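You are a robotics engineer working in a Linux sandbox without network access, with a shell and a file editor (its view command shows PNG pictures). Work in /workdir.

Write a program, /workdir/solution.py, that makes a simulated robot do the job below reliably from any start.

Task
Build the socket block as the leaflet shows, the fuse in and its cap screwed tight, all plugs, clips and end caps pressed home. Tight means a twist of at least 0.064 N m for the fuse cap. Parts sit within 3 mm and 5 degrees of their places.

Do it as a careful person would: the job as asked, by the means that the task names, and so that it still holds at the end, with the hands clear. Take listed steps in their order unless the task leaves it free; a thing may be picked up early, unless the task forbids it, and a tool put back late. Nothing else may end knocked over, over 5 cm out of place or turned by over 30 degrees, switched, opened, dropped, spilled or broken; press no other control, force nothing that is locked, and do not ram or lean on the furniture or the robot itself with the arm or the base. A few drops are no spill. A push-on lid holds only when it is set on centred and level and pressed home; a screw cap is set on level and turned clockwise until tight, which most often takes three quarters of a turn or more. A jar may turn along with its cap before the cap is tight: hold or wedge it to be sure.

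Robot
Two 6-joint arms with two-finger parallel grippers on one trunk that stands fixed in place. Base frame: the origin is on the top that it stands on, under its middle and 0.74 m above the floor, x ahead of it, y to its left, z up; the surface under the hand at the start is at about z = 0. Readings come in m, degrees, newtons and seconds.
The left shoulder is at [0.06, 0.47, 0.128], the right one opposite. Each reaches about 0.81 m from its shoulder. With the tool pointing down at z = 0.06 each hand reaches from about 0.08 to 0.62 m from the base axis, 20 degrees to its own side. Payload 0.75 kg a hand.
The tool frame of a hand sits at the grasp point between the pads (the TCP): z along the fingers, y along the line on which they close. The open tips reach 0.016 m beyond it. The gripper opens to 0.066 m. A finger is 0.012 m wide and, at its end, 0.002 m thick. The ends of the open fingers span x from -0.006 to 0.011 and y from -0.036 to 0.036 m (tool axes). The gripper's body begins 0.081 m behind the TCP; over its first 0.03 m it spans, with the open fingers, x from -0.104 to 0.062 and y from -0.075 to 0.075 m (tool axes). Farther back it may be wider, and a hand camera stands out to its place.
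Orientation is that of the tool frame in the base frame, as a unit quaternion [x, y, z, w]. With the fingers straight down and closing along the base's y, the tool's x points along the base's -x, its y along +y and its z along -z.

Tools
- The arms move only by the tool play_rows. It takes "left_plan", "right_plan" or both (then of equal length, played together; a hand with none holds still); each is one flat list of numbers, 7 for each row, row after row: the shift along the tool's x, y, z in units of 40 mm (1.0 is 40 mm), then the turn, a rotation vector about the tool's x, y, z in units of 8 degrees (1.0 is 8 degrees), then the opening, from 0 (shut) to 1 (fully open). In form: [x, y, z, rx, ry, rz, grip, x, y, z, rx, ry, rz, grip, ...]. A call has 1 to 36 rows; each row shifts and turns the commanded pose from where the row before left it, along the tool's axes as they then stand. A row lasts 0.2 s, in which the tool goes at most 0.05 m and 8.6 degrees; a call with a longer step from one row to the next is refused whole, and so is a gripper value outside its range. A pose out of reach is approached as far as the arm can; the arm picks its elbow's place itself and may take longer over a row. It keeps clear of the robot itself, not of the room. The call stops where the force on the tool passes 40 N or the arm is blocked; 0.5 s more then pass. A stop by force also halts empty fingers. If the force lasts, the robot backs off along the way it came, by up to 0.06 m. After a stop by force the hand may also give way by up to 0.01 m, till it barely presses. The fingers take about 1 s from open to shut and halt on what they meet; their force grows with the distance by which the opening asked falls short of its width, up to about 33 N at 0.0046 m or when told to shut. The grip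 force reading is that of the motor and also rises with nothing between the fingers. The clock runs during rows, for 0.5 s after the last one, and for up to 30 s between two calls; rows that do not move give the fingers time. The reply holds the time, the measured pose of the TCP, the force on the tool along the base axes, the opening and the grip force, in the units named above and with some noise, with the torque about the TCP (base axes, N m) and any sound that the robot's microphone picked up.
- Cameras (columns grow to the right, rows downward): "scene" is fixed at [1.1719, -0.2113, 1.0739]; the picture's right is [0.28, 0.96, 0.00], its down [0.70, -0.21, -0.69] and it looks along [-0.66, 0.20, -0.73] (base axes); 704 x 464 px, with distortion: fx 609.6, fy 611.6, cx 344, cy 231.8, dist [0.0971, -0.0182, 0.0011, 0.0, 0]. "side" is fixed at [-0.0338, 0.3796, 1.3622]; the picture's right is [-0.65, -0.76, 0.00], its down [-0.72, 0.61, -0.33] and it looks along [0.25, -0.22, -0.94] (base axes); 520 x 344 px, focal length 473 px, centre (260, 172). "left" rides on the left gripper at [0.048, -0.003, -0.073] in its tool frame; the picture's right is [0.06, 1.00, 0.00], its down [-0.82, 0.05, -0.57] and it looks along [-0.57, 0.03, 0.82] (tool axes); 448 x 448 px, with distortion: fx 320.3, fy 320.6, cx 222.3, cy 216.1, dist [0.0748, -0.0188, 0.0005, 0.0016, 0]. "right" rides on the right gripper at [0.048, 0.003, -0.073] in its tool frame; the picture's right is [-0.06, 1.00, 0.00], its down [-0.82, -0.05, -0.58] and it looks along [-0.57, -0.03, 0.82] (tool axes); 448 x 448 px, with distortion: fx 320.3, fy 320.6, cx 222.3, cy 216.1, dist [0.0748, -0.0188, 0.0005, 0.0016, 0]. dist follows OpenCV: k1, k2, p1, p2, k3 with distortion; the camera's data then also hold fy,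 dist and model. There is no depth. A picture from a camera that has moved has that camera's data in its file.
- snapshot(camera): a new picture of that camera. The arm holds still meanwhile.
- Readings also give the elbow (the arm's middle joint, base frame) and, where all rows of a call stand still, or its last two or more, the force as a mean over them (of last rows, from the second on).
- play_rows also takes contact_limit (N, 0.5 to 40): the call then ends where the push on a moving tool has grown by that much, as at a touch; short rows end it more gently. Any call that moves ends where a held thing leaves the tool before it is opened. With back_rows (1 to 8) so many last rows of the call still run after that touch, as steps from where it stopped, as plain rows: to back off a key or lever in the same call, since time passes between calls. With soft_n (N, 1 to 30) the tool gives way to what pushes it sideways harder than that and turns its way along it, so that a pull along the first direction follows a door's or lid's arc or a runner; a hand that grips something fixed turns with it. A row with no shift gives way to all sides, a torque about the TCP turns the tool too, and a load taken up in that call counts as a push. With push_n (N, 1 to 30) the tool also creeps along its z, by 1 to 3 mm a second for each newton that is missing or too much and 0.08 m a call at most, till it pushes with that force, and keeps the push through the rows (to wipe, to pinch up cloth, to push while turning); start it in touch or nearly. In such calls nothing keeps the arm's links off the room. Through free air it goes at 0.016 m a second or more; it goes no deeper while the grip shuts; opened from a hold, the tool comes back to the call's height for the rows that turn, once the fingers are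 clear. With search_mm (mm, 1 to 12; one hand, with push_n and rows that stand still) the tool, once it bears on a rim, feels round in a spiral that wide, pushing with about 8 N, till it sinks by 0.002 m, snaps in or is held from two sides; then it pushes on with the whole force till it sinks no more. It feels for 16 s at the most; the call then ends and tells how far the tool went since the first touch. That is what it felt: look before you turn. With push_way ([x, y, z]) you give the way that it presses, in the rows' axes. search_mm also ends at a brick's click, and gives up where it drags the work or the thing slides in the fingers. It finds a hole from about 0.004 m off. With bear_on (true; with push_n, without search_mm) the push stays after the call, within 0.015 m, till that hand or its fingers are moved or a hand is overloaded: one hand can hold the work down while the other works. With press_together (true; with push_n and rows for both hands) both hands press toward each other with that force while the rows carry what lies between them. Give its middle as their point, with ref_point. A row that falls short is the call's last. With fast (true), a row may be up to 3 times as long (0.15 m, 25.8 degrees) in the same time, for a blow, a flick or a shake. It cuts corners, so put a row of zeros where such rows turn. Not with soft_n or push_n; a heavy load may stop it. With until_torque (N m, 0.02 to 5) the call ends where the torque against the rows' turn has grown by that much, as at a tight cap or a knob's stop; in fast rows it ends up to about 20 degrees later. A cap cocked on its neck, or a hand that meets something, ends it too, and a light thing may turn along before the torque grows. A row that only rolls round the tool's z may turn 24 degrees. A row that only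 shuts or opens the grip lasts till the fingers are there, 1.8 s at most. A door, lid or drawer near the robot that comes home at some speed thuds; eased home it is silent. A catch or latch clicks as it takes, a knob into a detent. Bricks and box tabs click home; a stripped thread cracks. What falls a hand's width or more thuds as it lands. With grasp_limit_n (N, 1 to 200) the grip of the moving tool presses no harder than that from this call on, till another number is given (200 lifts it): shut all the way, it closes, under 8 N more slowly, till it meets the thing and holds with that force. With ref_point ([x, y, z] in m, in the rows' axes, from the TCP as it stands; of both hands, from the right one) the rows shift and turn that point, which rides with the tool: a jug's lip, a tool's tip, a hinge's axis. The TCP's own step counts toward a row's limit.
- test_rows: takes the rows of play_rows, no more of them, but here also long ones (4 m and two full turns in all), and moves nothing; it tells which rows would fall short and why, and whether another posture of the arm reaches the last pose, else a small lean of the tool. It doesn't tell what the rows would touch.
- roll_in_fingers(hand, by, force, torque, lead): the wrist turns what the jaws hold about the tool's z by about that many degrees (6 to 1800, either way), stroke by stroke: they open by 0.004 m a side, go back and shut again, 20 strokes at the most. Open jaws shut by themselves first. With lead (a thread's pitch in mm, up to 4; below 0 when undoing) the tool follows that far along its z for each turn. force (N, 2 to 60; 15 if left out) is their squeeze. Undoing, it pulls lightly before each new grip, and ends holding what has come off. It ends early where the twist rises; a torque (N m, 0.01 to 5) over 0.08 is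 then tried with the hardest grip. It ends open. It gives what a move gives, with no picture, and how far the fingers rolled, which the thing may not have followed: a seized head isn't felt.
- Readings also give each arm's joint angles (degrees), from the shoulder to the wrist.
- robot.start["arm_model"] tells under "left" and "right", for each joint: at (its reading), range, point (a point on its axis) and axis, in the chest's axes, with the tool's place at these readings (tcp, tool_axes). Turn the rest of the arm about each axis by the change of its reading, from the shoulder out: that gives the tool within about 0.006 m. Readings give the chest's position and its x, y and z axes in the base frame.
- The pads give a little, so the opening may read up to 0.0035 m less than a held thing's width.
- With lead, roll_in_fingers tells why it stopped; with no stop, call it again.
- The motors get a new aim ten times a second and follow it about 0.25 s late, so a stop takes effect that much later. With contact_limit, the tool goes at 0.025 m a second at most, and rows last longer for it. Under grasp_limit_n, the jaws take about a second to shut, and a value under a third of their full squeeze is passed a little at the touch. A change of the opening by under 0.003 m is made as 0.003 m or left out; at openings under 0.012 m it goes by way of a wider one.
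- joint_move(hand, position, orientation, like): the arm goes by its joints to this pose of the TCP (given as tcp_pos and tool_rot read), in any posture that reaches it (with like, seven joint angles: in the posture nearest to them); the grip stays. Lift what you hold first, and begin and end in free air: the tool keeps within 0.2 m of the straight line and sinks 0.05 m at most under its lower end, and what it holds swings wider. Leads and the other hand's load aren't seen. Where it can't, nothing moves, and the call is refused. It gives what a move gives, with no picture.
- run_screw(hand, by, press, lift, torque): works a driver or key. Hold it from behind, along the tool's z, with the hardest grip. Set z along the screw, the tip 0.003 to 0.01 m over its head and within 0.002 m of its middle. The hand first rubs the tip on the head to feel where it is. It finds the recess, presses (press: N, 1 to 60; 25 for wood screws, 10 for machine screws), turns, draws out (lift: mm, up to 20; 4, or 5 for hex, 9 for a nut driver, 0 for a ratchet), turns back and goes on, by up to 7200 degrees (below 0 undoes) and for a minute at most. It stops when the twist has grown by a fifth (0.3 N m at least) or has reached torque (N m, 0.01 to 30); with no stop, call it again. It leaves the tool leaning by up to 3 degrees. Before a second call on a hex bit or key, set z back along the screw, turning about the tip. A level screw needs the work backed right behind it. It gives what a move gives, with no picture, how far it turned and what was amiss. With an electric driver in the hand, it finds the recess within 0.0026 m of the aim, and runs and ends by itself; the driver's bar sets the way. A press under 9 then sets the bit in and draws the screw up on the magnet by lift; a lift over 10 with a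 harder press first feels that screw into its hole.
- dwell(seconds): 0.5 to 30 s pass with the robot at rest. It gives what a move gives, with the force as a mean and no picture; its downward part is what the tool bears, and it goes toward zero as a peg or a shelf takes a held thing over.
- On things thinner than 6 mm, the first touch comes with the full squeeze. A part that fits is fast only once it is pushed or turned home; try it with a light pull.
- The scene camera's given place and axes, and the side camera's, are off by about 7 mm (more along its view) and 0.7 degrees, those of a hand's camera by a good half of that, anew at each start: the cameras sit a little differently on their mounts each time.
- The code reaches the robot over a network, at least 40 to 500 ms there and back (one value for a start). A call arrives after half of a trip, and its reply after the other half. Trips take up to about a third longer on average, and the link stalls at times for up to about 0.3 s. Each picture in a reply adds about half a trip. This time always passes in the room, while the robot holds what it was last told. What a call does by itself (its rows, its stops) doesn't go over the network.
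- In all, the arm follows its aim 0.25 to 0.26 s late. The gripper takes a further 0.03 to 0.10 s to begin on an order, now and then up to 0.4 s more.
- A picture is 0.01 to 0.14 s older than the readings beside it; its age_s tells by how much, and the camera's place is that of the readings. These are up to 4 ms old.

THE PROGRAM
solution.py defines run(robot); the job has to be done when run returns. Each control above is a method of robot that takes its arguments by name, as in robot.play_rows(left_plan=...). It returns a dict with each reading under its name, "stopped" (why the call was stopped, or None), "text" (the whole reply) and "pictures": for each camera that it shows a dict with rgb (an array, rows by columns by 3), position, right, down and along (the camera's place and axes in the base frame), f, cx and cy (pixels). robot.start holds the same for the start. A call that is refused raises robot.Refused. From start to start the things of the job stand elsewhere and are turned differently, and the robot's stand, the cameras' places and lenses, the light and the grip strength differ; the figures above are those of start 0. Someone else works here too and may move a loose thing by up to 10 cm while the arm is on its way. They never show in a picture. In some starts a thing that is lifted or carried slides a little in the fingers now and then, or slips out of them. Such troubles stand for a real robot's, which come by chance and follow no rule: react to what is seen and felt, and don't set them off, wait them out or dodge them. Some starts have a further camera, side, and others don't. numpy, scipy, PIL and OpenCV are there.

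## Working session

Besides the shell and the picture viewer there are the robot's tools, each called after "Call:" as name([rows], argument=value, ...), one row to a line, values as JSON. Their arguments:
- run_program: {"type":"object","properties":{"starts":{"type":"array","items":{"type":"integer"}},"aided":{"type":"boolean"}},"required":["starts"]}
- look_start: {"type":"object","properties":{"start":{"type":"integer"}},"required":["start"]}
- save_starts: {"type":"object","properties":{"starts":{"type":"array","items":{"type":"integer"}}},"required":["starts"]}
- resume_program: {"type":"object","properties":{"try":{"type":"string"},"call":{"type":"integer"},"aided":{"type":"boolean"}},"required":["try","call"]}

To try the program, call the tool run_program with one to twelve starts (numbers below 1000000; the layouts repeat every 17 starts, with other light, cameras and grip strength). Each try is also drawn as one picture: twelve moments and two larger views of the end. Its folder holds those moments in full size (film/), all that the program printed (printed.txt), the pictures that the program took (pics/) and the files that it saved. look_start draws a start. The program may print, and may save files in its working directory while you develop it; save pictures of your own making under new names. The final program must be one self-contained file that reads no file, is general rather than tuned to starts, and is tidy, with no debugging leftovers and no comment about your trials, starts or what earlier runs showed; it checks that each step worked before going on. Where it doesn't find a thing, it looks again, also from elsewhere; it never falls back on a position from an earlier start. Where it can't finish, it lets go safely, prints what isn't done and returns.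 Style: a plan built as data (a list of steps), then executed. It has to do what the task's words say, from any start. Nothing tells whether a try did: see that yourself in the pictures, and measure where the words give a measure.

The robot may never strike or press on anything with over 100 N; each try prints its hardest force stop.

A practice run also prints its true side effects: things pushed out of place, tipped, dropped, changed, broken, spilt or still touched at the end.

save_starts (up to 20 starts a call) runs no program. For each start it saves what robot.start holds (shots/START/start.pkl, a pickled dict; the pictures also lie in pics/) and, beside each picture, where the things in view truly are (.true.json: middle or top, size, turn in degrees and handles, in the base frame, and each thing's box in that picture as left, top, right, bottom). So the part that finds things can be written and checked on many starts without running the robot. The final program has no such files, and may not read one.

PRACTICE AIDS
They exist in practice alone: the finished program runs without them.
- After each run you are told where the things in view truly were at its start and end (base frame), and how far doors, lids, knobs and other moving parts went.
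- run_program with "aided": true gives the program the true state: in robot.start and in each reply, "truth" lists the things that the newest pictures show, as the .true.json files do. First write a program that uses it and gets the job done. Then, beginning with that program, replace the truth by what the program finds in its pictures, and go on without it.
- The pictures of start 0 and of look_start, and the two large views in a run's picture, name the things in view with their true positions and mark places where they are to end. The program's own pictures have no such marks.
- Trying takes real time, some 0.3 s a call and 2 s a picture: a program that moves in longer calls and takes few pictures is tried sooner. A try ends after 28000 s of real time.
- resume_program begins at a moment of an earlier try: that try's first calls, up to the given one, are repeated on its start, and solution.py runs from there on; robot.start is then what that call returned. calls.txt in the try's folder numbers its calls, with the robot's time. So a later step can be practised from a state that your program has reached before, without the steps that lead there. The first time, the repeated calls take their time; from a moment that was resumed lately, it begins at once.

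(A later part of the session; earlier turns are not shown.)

```bash
cd /workdir; cat src/f_arm.py src/e_calib.py
```

```text
# ---------------------------------------------------------------- one arm

OPEN = 66.0


def read_pose(reply, hand):
    return pose(Rotation.from_quat(reply[hand + "_tool_rot"]).as_matrix(), 1000 * np.array(reply[hand + "_tcp_pos"], float))


class Arm:
    """Drives one arm in joint space, against the play that friction gives each joint."""
    PLAY = np.array([0.14, 0.52, 0.44, 0.13, 0.21, 0.19])
    PLAY_PER_LOAD = np.array([0, 0.08, 0, 0, 0, 0])
    SAG_PER_LOAD = np.array([0, -0.19, -0.1, -0.6, -0.5, 0])
    STIFFNESS = np.array([0.75, 4.6, 3.96, 0.175, 0.65, 0.18])
    WAIST = 76.2

    def __init__(self, robot, hand, calibration):
        start = robot.start
        self.robot, self.hand, self.calibration = robot, hand, calibration
        self.index, self.side = HANDS.index(hand), 1 if hand == "left" else -1
        self.chain = Chain(start["arm_model"][hand], pose(np.array(start["chest axes"], float).T,
                                                          1000 * np.array(start["chest position"], float)))
        self.limits = self.chain.limits + (6, -6)
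        self.limits[0], self.limits[2, 0], self.limits[4, 0] = (2 - self.WAIST, self.WAIST - 2), 14, 14
        self.sounds, self.partner = collections.Counter(), None
        self.note(start)
        self.command, self.opening = self.reading, OPEN
        self.centre, self.slack = np.zeros(6), self.PLAY
        view = View(start["pictures"][hand])
        self.given_mount = inv(self.reading) @ view.read
        self.mount = find_mount(view, self.given_mount, self.width).T
        self.held, self.parked = None, False
        self.calls = np.inf

    def take(self, reply):
        """Takes in the reply to a move; returns why the robot stopped, or None."""
        for arm in (self, self.partner):
            arm.hear(reply)
            arm.note(reply)
        stopped = reply["stopped"] or next((key for key in reply if "out of reach" in key), None)
        if stopped:
            log("STOPPED", self.hand, stopped)
            self.lose_aim()
        self.check_hold("left the tool" in str(stopped))
        self.partner.check_hold()
        return stopped

    def hear(self, reply):
        self.sounds.update(re.findall("snap|pop", str(reply.get("heard"))))

    @property
    def snaps(self):
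        """How many more parts have been heard to snap in than to pop out."""
        return self.sounds["snap"] - self.sounds["pop"]

    def note(self, reply):
        self.reply = reply
        self.reading = read_pose(reply, self.hand)
        self.q = self.chain.inverse(self.reading)
        self.width = 1000 * reply[self.hand + "_width"]

    @property
    def tool(self):
        return self.place(self.q)

    @property
    def load(self):
        """The pose of the part in the hand."""
        return self.tool @ inv(self.held.grasp)

    def place(self, q):
        return self.calibration.place(self, q)

    def solve(self, T):
        """The joint readings for a true pose of the tool; NaN where the arm cannot take it."""
        q = self.calibration.solve(self, T)
        inside = ((q > self.limits[:, 0]) & (q < self.limits[:, 1])).all(-1) & self.chain.allows(q)
        return np.where(inside[..., None], q, np.nan)

    def offset(self, q, way):
        """How far the joints' aim must lie from q for them to get there going this way."""
        loads = self.chain.loads(q)
        return self.centre + self.SAG_PER_LOAD * loads + way * (self.slack + self.PLAY_PER_LOAD * np.abs(loads))

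    def send(self, commands):
        """Plays commanded poses, one row each; returns why the robot stopped, or None."""
        rows, poses, last = [], [], self.command
        for T in commands:
            step = gap(T, last)
            count = max(1, int(np.ceil(max(norm(step[:3]) / 48, norm(step[3:]) / 8.3))))
            for goal in [moved(last, step * (k + 1) / count) for k in range(count)]:
                local = inv(last) @ goal
                rows.append([*local[:3, 3] / 40, *logv(local) / 8, self.opening / OPEN])
                poses.append(goal)
                last = goal
        for k in range(0, len(rows), 36):
            plan = [float(v) for row in rows[k:k + 36] for v in row]
            reply = self.robot.play_rows(**{self.hand + "_plan": plan})
            self.command, self.calls = poses[k:k + 36][-1], self.calls + 1
            stopped = self.take(reply)
            if stopped:
                return stopped
        return None

    def check_hold(self, gone=False):
        """Raises if a part has left the shut fingers."""
        part = self.held
        if part is not None and self.opening == 0 and (gone or self.width < 0.55 * 2 * part.kind.half.min()):
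            part.lose(self.load)
            self.held = None
            raise Slip(f"the {part.name} slipped out of the {self.hand} hand")

    def lose_aim(self):
        """Notes that the robot may have changed the aims of both arms by itself."""
        for arm in (self, self.partner):
            arm.command, arm.calls, arm.centre = arm.reading, np.inf, np.zeros(6)

    def regain_aim(self):
        """Tells the robot its aim outright, as the errors of relative rows add up over the calls; for free air only."""
        T = self.chain.forward(self.q + self.offset(self.q, 0) - self.centre)[0]
        with contextlib.suppress(self.robot.Refused):
            reply = self.robot.joint_move(hand=self.hand, position=(T[:3, 3] / 1000).tolist(), like=self.reply[self.hand + "_joint angles"],
                                          orientation=Rotation.from_matrix(T[:3, :3]).as_quat().tolist())
            self.command, self.calls, self.centre = T, 0, np.zeros(6)
            self.take(reply)

    def follow(self, path, still=0, force=None, against_play=1):
        """Takes the joints along a path, pressing with a force in newtons if one is given.

        against_play tells which joints are helped over their friction. After a move through free air the
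        joints' offsets are measured anew.
        """
        commands, anchor = [], self.q
        for q in path:
            anchor = np.clip(anchor, q - 0.12, q + 0.12)
            way = against_play * (q - anchor) / 0.12
            aim = q + self.offset(q, way) + (0 if force is None else self.lead(q, force))
            aim[0] = np.clip(aim[0], -self.WAIST, self.WAIST)
            commands.append(self.chain.forward(aim)[0])
        self.parked = False
        stopped = self.send(commands + commands[-1:] * still)
        note(way=way, force=force, goal=path[-1])
        if force is None and not stopped:
            error = np.clip(path[-1] - self.q, -1, 1)
            self.centre = np.clip(0.95 * self.centre + 0.6 * error, -1.3, 1.3)
            self.slack = np.clip(self.slack + 0.06 * way * error, 0.5 * self.PLAY, 2 * self.PLAY)
        return stopped

    def lead(self, q, force):
        """How far the joints' aim must lie ahead of them for the tool to press with this force."""
        local = self.calibration.base[:3, :3].T @ force
        return np.degrees(self.chain.jacobian(q)[:3].T @ local) / 1000 / self.STIFFNESS

    def bear_down(self, path, force):
        """Presses hard; the shoulder, which has the most friction, is led ahead so that it gives way together with the elbow."""
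        return self.follow(np.add(path, (0, 0.45, 0, 0, 0, 0)), 1, force, np.array([1, 0, 0, 1, 1, 1]))

    def grip(self, opening):
        self.opening = float(np.clip(opening, 12.5, OPEN)) if opening else 0.0
        self.send([self.command])

    def spaced(self, stops, pace=40.0, twist=8.0):
        """Joint angles along straight joint moves through the stops, at most pace apart."""
        path = []
        for a, b in zip(stops, stops[1:]):
            T = self.chain.forward(np.linspace(a, b, 7))[0]
            steps = np.array([gap(B, A) for A, B in zip(T, T[1:])])
            count = 6 * max(np.linalg.norm(steps[:, :3], axis=1).max() / pace, np.linalg.norm(steps[:, 3:], axis=1).max() / twist)
            path += list(np.linspace(a, b, int(count) + 2)[1:])

    def line(self, T, pace=10.0):
        """Joint angles along a straight move of the tool, as far as the arm reaches."""
        start = self.tool
        step = gap(T, start)
        if norm(step[3:]) > 30:
            raise Trouble(f"the {self.hand} hand is not turned as it should be")
        count = int(max(norm(step[:3]) / pace, norm(step[3:]) / 5)) + 1
        path = self.calibration.solve(self, np.array([moved(start, step * (k + 1) / count) for k in range(count)]))
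        path = path[np.cumsum(~(path[:, 2] > 8)) == 0]
        return path if len(path) else np.array([self.q])

    def settle(self, T, tolerance=0.6, tries=5, slack=(1, 1, 1)):
        """Brings the tool onto T by small corrections, unless something holds it back; slack widens the tolerance by axis."""
        before, last, centre = np.inf, None, self.centre
        for k in range(tries):
            error = gap(T, self.tool)
            if max(norm(error[:3] / slack), 0.5 * norm(error[3:])) < tolerance * (1 + 0.15 * k):
                break
            if k > 1 and norm(error[:3]) > max(2.5, 0.8 * before) and error[:3] @ last[:3] > 0.8 * before ** 2:
                log("  BLOCKED", self.hand, error, self.reply[self.hand + "_ft_force"])
                self.centre = centre
                self.relax()
                return False
            before, last = norm(error[:3]), error
            self.follow(self.line(T, 40))
        return True

    def relax(self):
        self.follow([self.q], force=np.zeros(3))

    def solids(self, q=None):
        """The gripper and the forearm as obstacles."""
        q = self.q if q is None else q
        T = self.place(q)
        base = self.calibration.frames(self.calibration.state[self.index])[0]
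        points = apply(base, self.chain.forward(q)[1])
        out = [solid.at(T) for solid in make_gripper(round(self.width))]
        for a, b in ((points[1], points[2]), (points[2], points[4])):
            out.append(Solid(corners((-45, -45, -40), (45, 45, norm(b - a) + 30))).at(pose(axes(b - a, np.cross(EZ, b - a)), a)))
        return out

    def snap(self):
        """A picture from the hand camera, with the fingers masked, and the joint readings that go with it."""
        reply = self.robot.snapshot(camera=self.hand)
        self.hear(reply)
        self.partner.hear(reply)
        view = View(reply["pictures"][self.hand])
        view.blockers = [] if self.partner.parked else [(Hand(self.partner.width), self.partner.tool)]
        view.arm, view.q, view.opening = self, self.chain.inverse(view.read @ inv(self.given_mount)), self.width
        view.mask_fingers(self.mount, self.width)
        self.q = view.q
        return view


# ---------------------------------------------------------------- calibration

class Trouble(Exception):
    """A step did not go as planned."""


class Slip(Trouble):
    """A part has left the fingers."""


class Calibration:
    """A Kalman filter for the gap between what the arms read and where the cameras see them.

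    Each arm has joint offsets, the give of its joints under load, a step of its tool and a step of its base.
    """
    SIGMAS = np.array([2.5] * 6 + [0, 0.1, 0.1, 0.3, 0.3, 0] + [1, 1, 1, 0.4, 0.4, 0.4] + [1.5, 1.5, 1.5, 0.3, 0.3, 0.3])
    NOISE = spread(0.25, 0.25, 0.25, 0.07, 0.07, 0.07)

    def __init__(self, base):
        self.base = base
        self.state = np.zeros((2, len(self.SIGMAS)))
        self.forget()

    def forget(self):
        """Keeps the estimate as a first guess, but no longer trusts it."""
        self.cov = np.diag(np.tile(self.SIGMAS, 2) ** 2)
        self.loosen(12, 1.0, 1.0)

    def loosen(self, slide, twist, height=0.0):
        """Allows for a move of the board."""
        n = len(self.SIGMAS)
        common = np.zeros((2 * n, 6))
        common[n - 6:n] = common[-6:] = np.eye(6)
        self.cov += common @ spread(slide, slide, height, 0, 0, twist) @ common.T

    def frames(self, x):
        return pose(rotv(x[21:]), x[18:21]) @ self.base, pose(rotv(x[15:18]), x[12:15])

    def place(self, arm, q, x=None):
        """Where the tool truly is at these joint readings."""
        x = self.state[arm.index] if x is None else x
        base, tool = self.frames(x)
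        return base @ arm.chain.forward(q + x[:6] + x[6:12] * arm.chain.loads(q))[0] @ tool

    def solve(self, arm, T):
        """The joint readings at which the tool truly is at T."""
        x = self.state[arm.index]
        base, tool = self.frames(x)
        q = arm.chain.inverse(inv(base) @ T @ inv(tool)) - x[:6]
        return q - x[6:12] * arm.chain.loads(q - x[6:12] * arm.chain.loads(q))

    def camera(self, arm, q):
        """The camera's expected pose as a node, and how that changes with the state."""
        x = self.state[arm.index]
        T = self.place(arm, q) @ arm.mount
        H = np.zeros((6,) + self.state.shape)
        for k, step in enumerate(0.01 * np.eye(len(x))):
            H[:, arm.index, k] = 100 * gap(self.place(arm, q, x + step) @ arm.mount, T)
        H = H.reshape(6, -1)
        return Node(T, H @ self.cov @ H.T + self.NOISE), H

    def learn(self, node, H):
        """Takes in a camera's node after it was fitted to its picture."""
        gain = self.cov @ H.T @ node.info
        self.state += (gain @ gap(node.T, node.prior)).reshape(self.state.shape)
        self.cov -= gain @ (inv(node.info) - node.cov) @ gain.T


def finger_edges(side):
    edges = Shape(1.0)
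    outline = [(13.6, 14 * side, -12), (8, 2 * side, 16)], [(8, 0, 16), (-1.9, 0, 16)], [(-1.9, 0, 16), (-20.3, 5.05 * side, -35)]
    for a, b in outline:
        edges.edge(a, b, EX - EZ)
    return edges.done()


def find_mount(view, given, width):
    """The hand camera's true place on its gripper, from the outline of the open fingers."""
    fingers = [(finger_edges(side), Node(shift(0, side * width / 2))) for side in (-1, 1)]
    cov = spread(4, 3, 5, 0.25, 0.25, 0.25)
    dark = copy.copy(view)
    lit = np.repeat(view.image.max(2)[:, :, None] > 82, 3, 2)
    dark.image = cv2.GaussianBlur(200 * lit.astype(np.float32), (0, 0), 1.0)
    tries = [Node(shift(*offset) @ given, cov, given) for offset in itertools.product((-4, 0, 4), repeat=3)]
    for node in tries:
        fit([(dark, node, *finger) for finger in fingers], (20, 14, 10, 7, 4))
    node = Node(max(tries, key=lambda n: n.support).T, cov, given)
    fit([(view, node, *finger) for finger in fingers], (4, 3, 2, 2))
    return node


def find_base(view):
    """The base frame's pose in the board's frame, from the scene camera's picture."""
    guesses, maps = [], edge_maps(view, 16)
    for x, y, yaw in itertools.product(range(250, 400, 45), range(-120, 200, 40), (-6, -3, 0, 3, 6)):
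        camera = inv(shift(x, y) @ turn(EZ, yaw)) @ view.read
        traces = [Trace(view, camera, shape, np.eye(4)) for shape in (BOARD, RAIL)]
        for merit, offset in best_shifts(maps, traces, 16):
            view.pose = camera
            middle = view.project(np.zeros((1, 3)))[0]
            guesses.append((merit, shift(*-view.at_height(middle + offset, 0)[0]) @ camera))
    tries = []
    for _, camera in sorted(guesses, key=lambda g: -g[0])[:8]:
        cov = carried(spread(20, 20, 1, 0.1, 0.1, 3), np.zeros(3), camera[:3, 3]) + spread(8, 8, 8, 0.7, 0.7, 0.7)
        tries.append(Node(camera, cov))
        fit([(view, tries[-1], shape, Node(np.eye(4))) for shape in (BOARD, RAIL)], (8, 6, 4, 3, 2))
    view.pose = max(tries, key=lambda n: n.support).T
    board = view.read @ inv(view.pose)
    x, y, _ = board[:3, 3]
    return inv(shift(x, y) @ turn(EZ, heading(board[:3, 0])))
```

```bash
cd /workdir; cat src/h_cell.py; cat tmp/th.py; cat tmp/build.py tmp/dev.py tmp/x_b.py
```

```text
# ---------------------------------------------------------------- the work cell: seeing and moving

# Where the left camera looks (x, y) and which way it faces; the right one mirrors that.
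SURVEY = ((180, 420, 150), (120, 180, 120), (-120, 180, 90), (0, 180, 60), (-60, 300, 0), (-120, 90, 0), (0, 420, -60),
          (180, 420, -90), (-120, 420, -90), (60, 150, -90), (120, 300, -180))
RAIL_PLAY = np.array([1.6, 1.4, 0.6])


@functools.lru_cache(maxsize=None)
def gripper_skin(width, sweep=0.0):
    """Points on the gripper, and the room that each needs beyond the fingertips'."""
    solids = make_gripper(width, sweep)
    spacings = (4, 13, 4, 13, 22, 18, 40)
    skins = [solid.skin(spacing) for solid, spacing in zip(solids, spacings)]
    return np.concatenate(skins), np.concatenate([np.full(len(s), min(0.4 * (d - 4), 7)) for s, d in zip(skins, spacings)])


class Part:
    """One part of the kit: T is its pose where it rests, grasp the tool's pose in its frame while it is held.

    leads tells how strongly the pictures so far speak against each other way round that it might lie.
    It is placed once it is in its slot, and fast once it is home there.
    """

    def __init__(self, name):
        self.name, self.kind = name, KINDS[name]
        self.T = self.grasp = self.last = self.carrier = self.place = None
        self.placed = self.fast = False
        self.leads = np.zeros(len(self.kind.lookalikes))
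        self.failures, self.retries, self.turned = [], 0, 0

    @property
    def body(self):
        return self.kind.shape, self.T

    def solids(self):
        return [solid.at(self.T) for solid in self.kind.shape.solids]

    def lose(self, T):
        """Notes that the part was last at T and is no longer known to be anywhere."""
        self.last, self.T, self.leads = T[:3, 3], None, 0 * self.leads
        self.placed = self.fast = False


class Cell:
    """Both arms, and what is known of the table."""

    def __init__(self, robot):
        self.robot = robot
        self.calibration = Calibration(find_base(View(robot.start["pictures"]["scene"])))
        self.arms = [Arm(robot, hand, self.calibration) for hand in HANDS]
        self.arms[0].partner, self.arms[1].partner = self.arms[::-1]
        self.rail = np.eye(4)
        self.parts, self.surveys = [], 0
        self.white = dict.fromkeys(HANDS)
        self.clutter = make_surroundings() + [solid.at(self.calibration.base) for solid in make_robot_feet()]

    def resting(self, but=()):
        return [part for part in self.parts if part.T is not None and part not in but]

    def obstacles(self, arm=None, but=()):
        """All that stands on the table, and the other arm if one is named."""
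        solids = BOARD.solids + [solid.at(self.rail) for solid in RAIL.solids] + self.clutter
        return sum((part.solids() for part in self.resting(but)), solids + (arm.partner.solids() if arm else []))

    def bodies(self, but=()):
        """The parts, at rest or in a hand, as (shape, pose)."""
        held = [(arm.held.kind.shape, arm.load) for arm in self.arms if arm.held is not None and arm.held not in but]
        return [part.body for part in self.resting(but)] + held

    def room(self, arm, path, solids):
        """The clearance of the hand and its load at each of the joint angles."""
        points, pad = gripper_skin(round(max(arm.width, arm.opening)))
        if arm.held is not None:
            load = apply(inv(arm.held.grasp), arm.held.kind.skin)
            points, pad = np.r_[points, load], np.r_[pad, np.zeros(len(load))]
        return np.where(arm.chain.allows(path), (clearance(apply(arm.place(path), points), solids) - pad).min(-1), -1)

    def detours(self, arm, tools, many):
        """Yields stops to go by between two poses of the tool, the plainest first."""
        yield []
        for lift in (25, 60, 110, 170):
            a, b = (arm.solve(shift(z=tools[:, 2, 3].max() + lift - T[2, 3]) @ T) for T in tools)
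            yield from ([a], [b], [a, b])
        (a, b), rest = arm.solve(tools @ shift(z=-60)), self.rest(arm)
        yield from ([a], [b], [a, b], [rest], [a, rest], [rest, b], [a, rest, b])
        for steps in np.random.default_rng(0).uniform((-90, -90, 0), (90, 90, 150), (150 * many, 2, 3)):
            yield [arm.solve(shift(*step) @ T @ shift(z=-25)) for step, T in zip(steps, tools)]

    def route(self, arm, goal, margin=14, many=False):
        """Stops of a free way from the arm's joints to the goal's, or None."""
        solids = self.obstacles(arm)
        ends = np.array([arm.q, goal])
        tools = arm.place(ends)
        wanted = np.minimum(self.room(arm, ends, solids) - 1, margin)
        for vias in self.detours(arm, tools, many):
            stops = [arm.q, *vias, goal]
            if not np.isnan(stops).any():
                path = arm.spaced(stops, 16, 7)
                away = np.linalg.norm(arm.place(path)[:, None, :3, 3] - tools[:, :3, 3], axis=2)
                if (self.room(arm, path, solids) > np.minimum((wanted + 0.15 * away).min(1), margin)).all():
                    return stops
        return None

    def travel(self, arm, goal, still=1):
        """Takes an arm to joint angles through free air; the other arm makes way if it can."""
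        if np.isnan(goal).any():
            raise Trouble(f"the {arm.hand} arm does not reach")
        for _ in range(2):
            if arm.calls > 10:
                arm.regain_aim()
            stops, other = self.route(arm, goal), arm.partner
            if stops is None and not other.parked and other.held is None and self.route(other, self.rest(other)):
                self.park(other)
                stops = self.route(arm, goal)
            stops = stops or self.route(arm, goal, 14, True) or self.route(arm, goal, 5, True)
            if stops is None:
                raise Trouble(f"no free way for the {arm.hand} arm")
            if arm.follow(arm.spaced(stops), still):
                raise Trouble(f"the {arm.hand} arm met something")
            if np.abs(arm.q - goal).max() < 4:
                return
            log("ADRIFT", arm.hand, arm.q - goal)
            arm.calls = np.inf
        raise Trouble(f"the {arm.hand} arm does not get where it is sent")

    def rest(self, arm):
        return np.array([-22.0 * arm.side, -88, 80, 0, 98, 0])

    def park(self, arm):
        if not arm.parked:
            self.travel(arm, self.rest(arm), 0)
            arm.parked = True

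    def register(self, view, guess=None, wide=False):
        """Fits the picture's camera to the board and the rail, from what the readings lead one to expect."""
        node, H = self.calibration.camera(view.arm, view.q)
        blockers = self.bodies()
        if wide:
            guess = find_camera(view, node.T, node.cov, [(BOARD, np.eye(4)), (RAIL, self.rail)], blockers).T
        node.T = node.T if guess is None else guess
        node.rail = Node(self.rail, spread(0.4, 0.4, 0.01, 0.01, 0.01, 0.12))
        fit([(view, node, BOARD, Node(np.eye(4))), (view, node, RAIL, node.rail)], (6, 4, 3, 2), blockers)
        error = gap(node.T, node.prior)
        node.surprise = float(np.sqrt(error @ node.info @ error))
        node.trusted = node.support > 25 and node.share > 0.45 and node.surprise < 6
        return node, H

    def recapture(self, view):
        """Registers a picture on the guess that the board has been pushed; None if that does not explain it."""
        cov = self.calibration.cov.copy()
        self.calibration.loosen(8, 1.0)
        node, H = self.register(view, wide=True)
        log("recapture", node, gap(node.T, node.prior))
        if node.trusted and node.share > 0.6:
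            return node, H
        self.calibration.cov = cov
        return None

    def locate(self, view, guess=None):
        """Sets the picture's camera pose, and learns from it."""
        node, H = self.register(view)
        if guess is not None:
            node = max(node, self.register(view, guess)[0], key=lambda n: n.support * n.trusted)
        elif node.expected > 150 and not node.trusted:
            node, H = self.recapture(view) or (node, H)
        if node.trusted:
            self.calibration.learn(node, H)
        if node.trusted and guess is None and node.rail.share > 0.5:
            x, y, yaw = np.clip(gap(node.rail.T, np.eye(4))[[0, 1, 5]], -RAIL_PLAY, RAIL_PLAY)
            self.rail = shift(x, y) @ turn(EZ, yaw)
        view.node, view.pose = node, node.T if node.trusted else node.prior
        return view

    def develop(self, view):
        self.white[view.arm.hand] = paint(view, self.rail, self.clutter, self.white[view.arm.hand])
        return view

    def calibrate(self, views):
        """Finds the arms' errors from pictures of which no camera pose is known yet, the clearest first."""
        found = [(view, self.register(view, wide=True)[0]) for view in views]
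        found.sort(key=lambda pair: -pair[1].share * min(pair[1].support, 300))
        for view, node in found:
            self.locate(view, node.T)
        for _ in range(2):
            self.calibration.forget()
            for view, _ in found:
                self.locate(view, view.pose)

    def sights(self, arm, point, distance, leans):
        """Joint angles that show the point above the fingertips, with the ways that the camera faces and the tool's leans."""
        ray = apply(arm.mount, distance * unit(np.array([0, -0.28, 1])))
        bearings, leans = np.array(list(itertools.product(range(-180, 180, 10), leans))).T
        T = np.tile(np.eye(4), (len(leans), 1, 1))
        T[:, :3, :3] = spins(2, bearings) @ spins(1, -leans) @ DOWN
        T[:, :3, 3] = point - T[:, :3, :3] @ ray
        q = arm.solve(T)
        reached = ~np.isnan(q).any(1)
        return q[reached], bearings[reached], leans[reached]

    def look_from(self, arm, choices):
        """A picture from the first of these joint angles that is free, or None."""
        solids = self.obstacles(arm)
        for q in itertools.islice((q for q in choices if self.room(arm, q, solids) > 14), 25):
            if self.route(arm, q) is not None:
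                self.travel(arm, q, 2)
                return arm.snap()
        return None

    def look(self, arm, point, distance, bearing, lean=0):
        arm.opening = OPEN
        q, bearings, leans = self.sights(arm, np.asarray(point, float), distance, (0, 15, -15, 30, 45))
        return self.look_from(arm, q[np.argsort(np.abs(wrap(bearings - bearing)) + 3 * np.abs(leans - lean))])

    def survey(self):
        """Pictures of the whole table from both hands, each time from other sides."""
        views, aside = [], (0, 35, -35)[self.surveys % 3]
        self.surveys += 1
        for arm in self.arms:
            self.park(arm.partner)
            views += filter(None, [self.look(arm, (x, y * arm.side, BOARD_TOP), 340, (bearing + aside) * arm.side, -15) for x, y, bearing in SURVEY])
            self.park(arm)
        self.calibrate(views)
        return [self.develop(view) for view in views]

    def find_all(self, parts, views):
        for part in parts:
            found = search(part.kind, views, self.bodies())
            part.T = found.T if found and found.quality > 1.3 else None
        for part in parts:
            if part.T is not None:
                known = self.bodies([part])
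                evidences = clearest([Evidence(view, part.kind.colour, known) for view in views], part.T[:3, 3], norm(part.kind.half), 8)
                part.T = identify(part.kind, part.T, evidences, [*known, (BOARD, np.eye(4))]).T
import sys,glob,re
import numpy as np
def vec(s): return [np.array(x.split(),float) for x in re.findall(r'\[([-\d\. e]+)\]',s)]
for f in sorted(sum((glob.glob(f'/workdir/runs/{r}_*/log.txt') for r in sys.argv[1:]),[])):
    s=f.split('start')[1].split('/')[0]; out=[]; cur=None; hand='?'
    for l in open(f,errors='ignore'):
        body=l.split('] ',1)[-1]
        if body.startswith('plan'): hand=(re.findall(r"'fit', '(\w)\w+', (\d+)",body) or [('?','')])[0]
        if body.startswith('regrasp'):
            cur=[''.join(hand),float(re.search(r'edges (\S+)/',body)[1]),0,None,vec(body)[1],body.split()[-1]]; out.append(cur)
        if body.startswith('  on pad'): cur[2]+=1; cur[3]=vec(body)[0]
    print(s,' | '.join(f"{c[0]} e{c[1]:.2f} n{c[2]} x{c[3][0]:+.1f} z{c[3][2]:+.1f}" for c in out if c[3] is not None))
import sys,glob
s=''.join(open(f).read() for f in sorted(glob.glob('/workdir/src/*.py')))
for n in sys.argv[1:]: s+='\n\n'+open('/workdir/tmp/'+n).read()
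open('/workdir/solution.py','w').write(s); compile(s,'solution.py','exec')
# ---- development helpers (not part of the final program)
import pickle,time,os,sys,io
np.set_printoptions(precision=2,suppress=True,linewidth=170)
LOG=open('log.txt','w'); CALLS=[0]; TRACE=[]
def log(*a): print(f'[{CALLS[0]}]',*a,file=LOG,flush=True)
class Spy:
    def __init__(s,r): s.r=r; s.start=r.start; s.Refused=r.Refused
    def __getattr__(s,n):
        f=getattr(s.r,n)
        def g(**k):
            CALLS[0]+=1; out=f(**k); s.last=out
            return out
        return g
_take=Arm.take
_hear=Arm.hear
def hear(self,reply):
    _hear(self,reply)
    if reply.get('heard') and self.index==0: log('HEARD',reply['heard'])
Arm.hear=hear
def take(self,reply):
  try: return _take(self,reply)
  finally:
    TRACE.append(dict(call=CALLS[0],hand=self.hand,q=self.q,other=self.partner.q,centre=self.centre,slack=self.slack,t=reply['time'],F=reply[self.hand+'_ft_force'],M=reply[self.hand+'_moment'],w=self.width,g=reply[self.hand+'_gripper_force'],stopped=reply.get('stopped')))
Arm.take=take
_send=Arm.send
def send(self,commands,**k):
    out=_send(self,commands,**k); TRACE[-1]['cmd']=self.chain.inverse(self.command); return out
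Arm.send=send
class P(pickle.Pickler):
    def persistent_id(s,o):
        if isinstance(o,Spy): return 'robot'
        if isinstance(o,Kind): return [k for k,v in KINDS.items() if v is o][0]
    def reducer_override(s,o):
        if isinstance(o,type) and globals().get(o.__name__) is o and o.__module__==Arm.__module__: return eval,('__import__("builtins").GL["%s"]'%o.__name__,)
        return NotImplemented
import builtins; builtins.GL=globals()
def save(obj,name):
    with open(name+'.pkl','wb') as f: P(f).dump((CALLS[0],obj))
    return name
def load(path,robot):
    u=pickle.Unpickler(open(path,'rb')); u.persistent_load=lambda i: robot if i=='robot' else KINDS[i]
    CALLS[0],obj=u.load(); return obj

N=[0]
def note(**k): TRACE[-1].update(k)
def shots(name,views,bodies=()):
    for view in views:
        im=cv2.resize(np.uint8(255*(np.clip(view.image,0,255)/255)**0.7)[:,:,::-1],None,fx=1.5,fy=1.5)
        for sh,T in bodies:
            for p in Trace(view,view.pose,sh,T).pixels: cv2.circle(im,tuple(int(x) for x in np.round(((p+0.5)*1.5-0.5)*4)),4,(0,255,0),-1,cv2.LINE_AA,2)
        cv2.imwrite(f'v{CALLS[0]:04d}_{N[0]%10}_{name}.jpg',im); N[0]+=1
Sighting.__repr__=lambda s:f'<fill {s.fill:.2f} edges {s.edges:.2f}/{s.node.expected:.0f} q {s.quality:.2f} lead {np.min(getattr(s,"leads",[0,0])[1:],initial=99):.0f}>'
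Node.__repr__=lambda s:f'<cam {s.share:.2f}/{s.expected:.0f} {"ok" if getattr(s,"trusted",0) else "UNTRUSTED"} {getattr(s,"surprise",0):.1f}>'
def guarded(f):
    def run(robot):
        import traceback
        try: f(Spy(robot))
        except BaseException: log(traceback.format_exc()); raise
        finally: pickle.dump(TRACE,open('trace.pkl','wb')); log('end; robot time',TRACE[-1]['t'] if TRACE else 0,'cpu',round(time.process_time()))
    return run

def truth(job,*names):
    for t in job.robot.last.get('truth') or []:
        if any(n==t.get('name') for n in names): log('   TRUTH',{k:v for k,v in t.items() if k not in ('box','size','size_m')})
def steps(job,ks):
    import traceback
    done=[]
    for k in ks:
        step=PLAN[k]
        log('=== step',k,step.part,'t',TRACE[-1]['t'],time.strftime('%H:%M:%S'))
        try:
            trouble=job.perform(step)
            if not trouble: done.append(step); job.mend(done)
        except Exception:
            log(traceback.format_exc()); trouble='crash'
        save(job,f's{k}')
        if trouble:
            log('FAILED',step.part,trouble)
            if step.action=='slide': break
            try:
                job.recover()
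                for a in job.arms:
                    if a.held: job.set_aside(a)
            except Exception:
                log(traceback.format_exc()); break
    return done
def begin(robot):
    job=Job(robot); log('base',job.calibration.base[:3,3]); job.find_loose()
    for p in job.parts: log('found',p.name,None if p.T is None else p.T[:3,3])
    save(job,'s_'); return job
run=guarded(run)
```

```bash
cd /workdir; python3 tmp/th.py 027 026 025 024; cat tmp/s.sh; cat tmp/pv.py; grep -n "RAIL\b" src/c_models.py | head; grep -n "def make_rail" -A32 src/c_models.py
```

```text
1 r15 e0.54 n4 x+1.5 z-0.0 | r0 e0.66 n1 x+0.1 z+0.1 | r0 e0.55 n3 x+1.2 z+0.4 | r0 e0.73 n7 x-0.1 z-0.1 | r0 e0.70 n5 x-0.3 z+0.2 | r0 e0.66 n4 x+0.5 z+0.2
12 r0 e0.63 n7 x+1.7 z+0.1 | r0 e0.68 n3 x+1.7 z+0.2 | r0 e0.56 n4 x+1.4 z-0.3 | r0 e0.57 n4 x+0.6 z-0.2 | r0 e0.59 n2 x+0.3 z-0.2 | r0 e0.61 n3 x+1.0 z-0.1
14 r15 e0.83 n5 x-0.5 z+0.1 | r0 e0.67 n10 x-1.8 z-0.0 | r0 e0.64 n6 x+1.7 z-0.1 | r0 e0.45 n10 x+1.8 z-0.2 | r0 e0.51 n10 x+2.7 z-0.2 | r15 e0.68 n1 x+1.0 z+0.0 | r0 e0.53 n8 x+1.1 z-0.0 | r0 e0.53 n10 x-0.9 z-0.2 | r0 e0.54 n7 x+1.4 z-0.0
15 r15 e0.79 n1 x+0.2 z+0.2 | r0 e0.75 n1 x+0.8 z+0.2 | r0 e0.69 n10 x-1.6 z+0.1 | r0 e0.68 n10 x-0.7 z-0.2 | r0 e0.68 n6 x+2.6 z-0.1 | r0 e0.64 n8 x+1.6 z-0.0 | r0 e0.74 n1 x+0.4 z-0.2 | r0 e0.63 n10 x+1.5 z-0.1 | r0 e0.63 n10 x-0.5 z-0.1 | r0 e0.62 n9 x+1.4 z-0.0
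2 r0 e0.63 n3 x+1.8 z-0.2 | r0 e0.69 n10 x+0.5 z-0.1 | r0 e0.70 n10 x-0.2 z-0.1 | r0 e0.68 n6 x+1.4 z+0.1 | r0 e0.59 n6 x+1.1 z-0.0 | r0 e0.53 n10 x-1.6 z-0.4 | r0 e0.58 n10 x+1.4 z-0.4 | r0 e0.60 n10 x-1.4 z+0.2 | r0 e0.60 n10 x-2.4 z-0.3 | r0 e0.60 n10 x+1.5 z-0.1 | r4 e0.66 n10 x-1.7 z-0.1 | r6 e0.69 n9 x+2.2 z-0.3 | r0 e0.61 n10 x+0.7 z-0.0 | r0 e0.65 n10 x+1.8 z-0.1
4 r0 e0.68 n1 x+0.5 z+0.2 | r0 e0.68 n4 x+1.3 z-0.4 | r0 e0.41 n8 x+2.0 z-0.1 | r0 e0.52 n7 x+1.8 z-0.5 | r0 e0.59 n3 x+1.4 z-0.1 | r0 e0.53 n7 x+1.7 z-0.4
6 r0 e0.68 n1 x+0.8 z+0.1 | r0 e0.72 n8 x+1.1 z-0.0 | r15 e0.75 n4 x+0.3 z-0.2 | r0 e0.64 n5 x+0.9 z+0.1 | r0 e0.66 n3 x+1.2 z-0.1 | r0 e0.65 n1 x-0.7 z+0.0
9 r15 e0.72 n6 x-1.7 z+0.2 | r0 e0.66 n3 x-0.5 z+0.1 | r0 e0.69 n1 x-0.5 z+0.0 | r0 e0.67 n2 x-0.1 z-0.2 | r0 e0.65 n1 x+0.1 z+0.1 | r0 e0.62 n1 x-0.5 z+0.1
17 
18 
19 r0 e0.59 n1 x+0.7 z-0.2 | r0 e0.67 n7 x+1.6 z+0.1 | r0 e0.62 n3 x+1.0 z-0.3 | r0 e0.56 n9 x+1.9 z-0.3 | r0 e0.55 n3 x+0.9 z-0.3 | r0 e0.52 n4 x+1.4 z-0.1
20 
21 
22 
23 
24 
25 r0 e0.65 n1 x-0.0 z+0.0 | r0 e0.66 n2 x+0.5 z+0.0 | r0 e0.58 n1 x+0.6 z-0.0 | r0 e0.53 n3 x+0.6 z-0.4 | r0 e0.56 n1 x-0.1 z-0.0 | r0 e0.52 n1 x-0.6 z-0.1
26 
27 
28 
0 
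12 
15 
3 
5 
9 
29 r0 e0.61 n1 x+0.0 z+0.0 | r0 e0.55 n2 x-0.7 z+0.2 | r0 e0.52 n1 x+0.2 z+0.1 | r0 e0.46 n1 x+0.3 z-0.2 | r0 e0.58 n1 x+0.4 z+0.2 | r0 e0.50 n1 x+0.3 z-0.2
30 r0 e0.60 n10 x+2.5 z-0.2 | r0 e0.65 n10 x+1.8 z-0.1 | r0 e0.60 n8 x+2.1 z-0.0 | r15 e0.62 n3 x+1.8 z+0.1 | r0 e0.48 n10 x+1.6 z-0.1 | r0 e0.54 n10 x-1.6 z-0.3 | r0 e0.55 n8 x+1.7 z-0.4 | r0 e0.61 n1 x+0.0 z-0.3 | r0 e0.46 n7 x+2.3 z-0.0
31 r15 e0.80 n1 x+0.3 z+0.1 | r0 e0.65 n3 x+1.3 z-0.4 | r0 e0.70 n10 x+2.2 z+0.0 | r0 e0.69 n8 x+2.4 z+0.3 | r0 e0.62 n10 x+0.6 z-0.6 | r0 e0.61 n10 x+0.2 z-0.5 | r0 e0.63 n7 x+1.5 z-0.6 | r0 e0.64 n6 x+1.5 z-0.3
32 r30 e0.70 n1 x+0.5 z+0.1 | r0 e0.71 n5 x+1.4 z-0.1 | r0 e0.68 n1 x-0.3 z-0.0 | r0 e0.63 n1 x+0.2 z-0.2 | r0 e0.70 n1 x+0.5 z+0.1 | r0 e0.59 n3 x+1.4 z+0.2
33 r15 e0.85 n5 x+1.0 z-0.0 | r0 e0.53 n4 x+0.7 z-0.0 | r0 e0.54 n4 x+2.1 z+0.1 | r0 e0.51 n5 x+1.8 z+0.2 | r0 e0.53 n8 x+1.8 z-0.4 | r0 e0.52 n8 x+0.9 z-0.6
34 r15 e0.73 n6 x+1.9 z-0.3 | r0 e0.48 n7 x+2.1 z+0.0 | r0 e0.51 n6 x+1.9 z-0.3 | r0 e0.44 n8 x+1.8 z-0.0 | r0 e0.51 n9 x+1.6 z-0.2 | r0 e0.50 n10 x-1.4 z-0.2 | r0 e0.43 n10 x-0.6 z-0.3 | r0 e0.48 n10 x-1.7 z-0.4 | r0 e0.47 n10 x-2.0 z-0.2 | r0 e0.54 n9 x+1.4 z-0.0
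35 r15 e0.60 n2 x+0.5 z+0.1 | r0 e0.53 n1 x-0.3 z+0.2 | r0 e0.46 n1 x+1.1 z+0.2 | r0 e0.52 n1 x+0.2 z+0.1 | r0 e0.54 n1 x+0.6 z+0.1 | r0 e0.48 n1 x-0.2 z+0.3
36 r0 e0.50 n2 x+1.0 z-0.4 | r0 e0.62 n8 x+2.2 z-0.3 | r0 e0.65 n2 x+0.6 z-0.1 | r0 e0.51 n4 x+0.9 z+0.1 | r0 e0.58 n6 x+1.4 z-0.1 | r0 e0.62 n2 x+0.6 z-0.1
#!/bin/bash
# s.sh RUN : key lines ; s.sh RUN a b : all lines between calls a and b
f=/workdir/runs/$1/log.txt
if [ -z "$2" ]; then grep -aE "TROUBLE|FAILED|RESULT|STOPPED|Error|end;" $f | sed -E 's/ +/ /g; s/\[ /[/g' | cut -c1-${W:-130}
else awk -v a=$2 -v b=$3 '{n=substr($1,2)+0; if ($1 ~ /^\[[0-9]+\]$/) on=(n>=a && n<=b); if (on) print}' $f | grep -av "^\[[0-9]*\] saved" | sed -E 's/ +/ /g; s/\[ /[/g; s/\[(-?[0-9]+, )+-?[0-9]+\] //' | cut -c1-${W:-170}; fi
exec(open('/workdir/tmp/ld.py').read())
import re
LOGS=[]
def log(*a): LOGS.append(' '.join(map(str,a)))
shots=note=lambda *a,**k:None
Sighting.__repr__=lambda s:f'<fill {s.fill:.2f} edges {s.edges:.2f}/{s.node.expected:.0f} q {s.quality:.2f} lead {np.min(getattr(s,"leads",[0,0])[1:],initial=99):.0f}>'
Node.__repr__=lambda s:f'<cam {s.share:.2f}/{s.expected:.0f} {"ok" if getattr(s,"trusted",0) else "UNTRUSTED"}>'
class Run:
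    def __init__(s,name):
        s.d='/workdir/runs/'+name+'/'
        calls=[int(l.split()[0]) for l in open(s.d+'calls.txt') if 'snapshot' in l]
        files=sorted((f for f in glob.glob(s.d+'pics/*.png') if not os.path.basename(f).startswith('000')),key=lambda f:int(os.path.basename(f).split('_')[0]))
        assert len(calls)==len(files),(len(calls),len(files))
        s.pics=dict(zip(calls,files)); s.trace=pickle.load(open(s.d+'trace.pkl','rb')); s.log=open(s.d+'log.txt',errors='ignore').read().split('\n')
    def job(s,k): return load(s.d+f's{k}.pkl')
    def calls(s,pat): return [int(l[1:l.index(']')]) for l in s.log if re.search(pat,l) and l.startswith('[')]
    def view(s,job,call,locate=True,blocker=False):
        f=s.pics[call]; hand=f.split('_')[-1][:-4]; arm=job.arms[HANDS.index(hand)]
        p=json.load(open(f[:-4]+'.json')); p['rgb']=cv2.imread(f)[:,:,::-1]
        v=View(p); v.arm=arm; v.q=arm.chain.inverse(v.read@inv(arm.given_mount))
        for a in job.arms:
            ts=[t for t in s.trace if t['call']<call and t['hand']==a.hand]
            if ts: a.width=ts[-1]['w']; a.q=ts[-1]['q']
        arm.q=v.q; v.opening=arm.width; v.mask_fingers(arm.mount,arm.width)
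        if blocker: v.blockers=[(Hand(arm.partner.width),arm.partner.tool)]
        return job.develop(job.locate(v)) if locate else v
38:BOARD, RAIL = make_board(), make_rail()
26:def make_rail():
27-    rail = Shape(2.5).box((-28.8, -168.9, BOARD_TOP), (28.8, 168.9, FLOOR), foot=0)
28-    rail.box((28.8, -150.4, BOARD_TOP), (60.1, 150.4, FLOOR + 0.2), foot=0)
29-    for side in (-1, 1):
30-        lip, wall = sorted((21.4 * side, 28.8 * side)), sorted((25.8 * side, 28.8 * side))
31-        rail.rect(*lip, -150.4, 150.4, 31.5).block((lip[0], -150.4, 28.5), (lip[1], 150.4, 31.5))
32-        rail.block((wall[0], -150.4, BOARD_TOP), (wall[1], 150.4, 31.5))
33-        rail.rect(-15.5, 15.5, 160 * side - 4.4, 160 * side + 4.4, FLOOR)
34-        rail.circle(47, 75 * side, FLOOR + 0.2, 3.9)
35-    return rail.done()
36-
37-
38-BOARD, RAIL = make_board(), make_rail()
39-TABLE = Solid(corners((-368, -658, -1), (420, 566, 0)))
40-
41-
42-@functools.lru_cache(maxsize=None)
43-def make_gripper(width, sweep=0.0):
44-    """The fingers, the body, the camera and the wrist in the tool's frame; the fingers may open by sweep a side."""
45-    solids = []
46-    for side in (-1, 1):
47-        for z0, z1 in ((16, -14), (-14, -81)):
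48-            solids.append(Solid([(x0 + (x1 - x0) * f, side * (width / 2 + (y0 + (y1 - y0) * f)), z)
49-                                 for x0, x1 in ((-2.5, -38), (8.3, 27.5)) for y0, y1 in ((0, 0), (2.2 + sweep, 42 + sweep))
50-                                 for z in (z0, z1) for f in [(16 - z) / 97]]))
51-    return solids + [Solid(corners(*box)) for box in (((-104, -75, -135), (62, 75, -81)), ((34, -22, -90), (66, 22, -64)),
52-                                                      ((-50, -50, -235), (50, 50, -135)))]
53-
54-
55-class Hand:
56-    """A gripper as a body that hides what lies behind it."""
57-    reach = 260.0
58-
```

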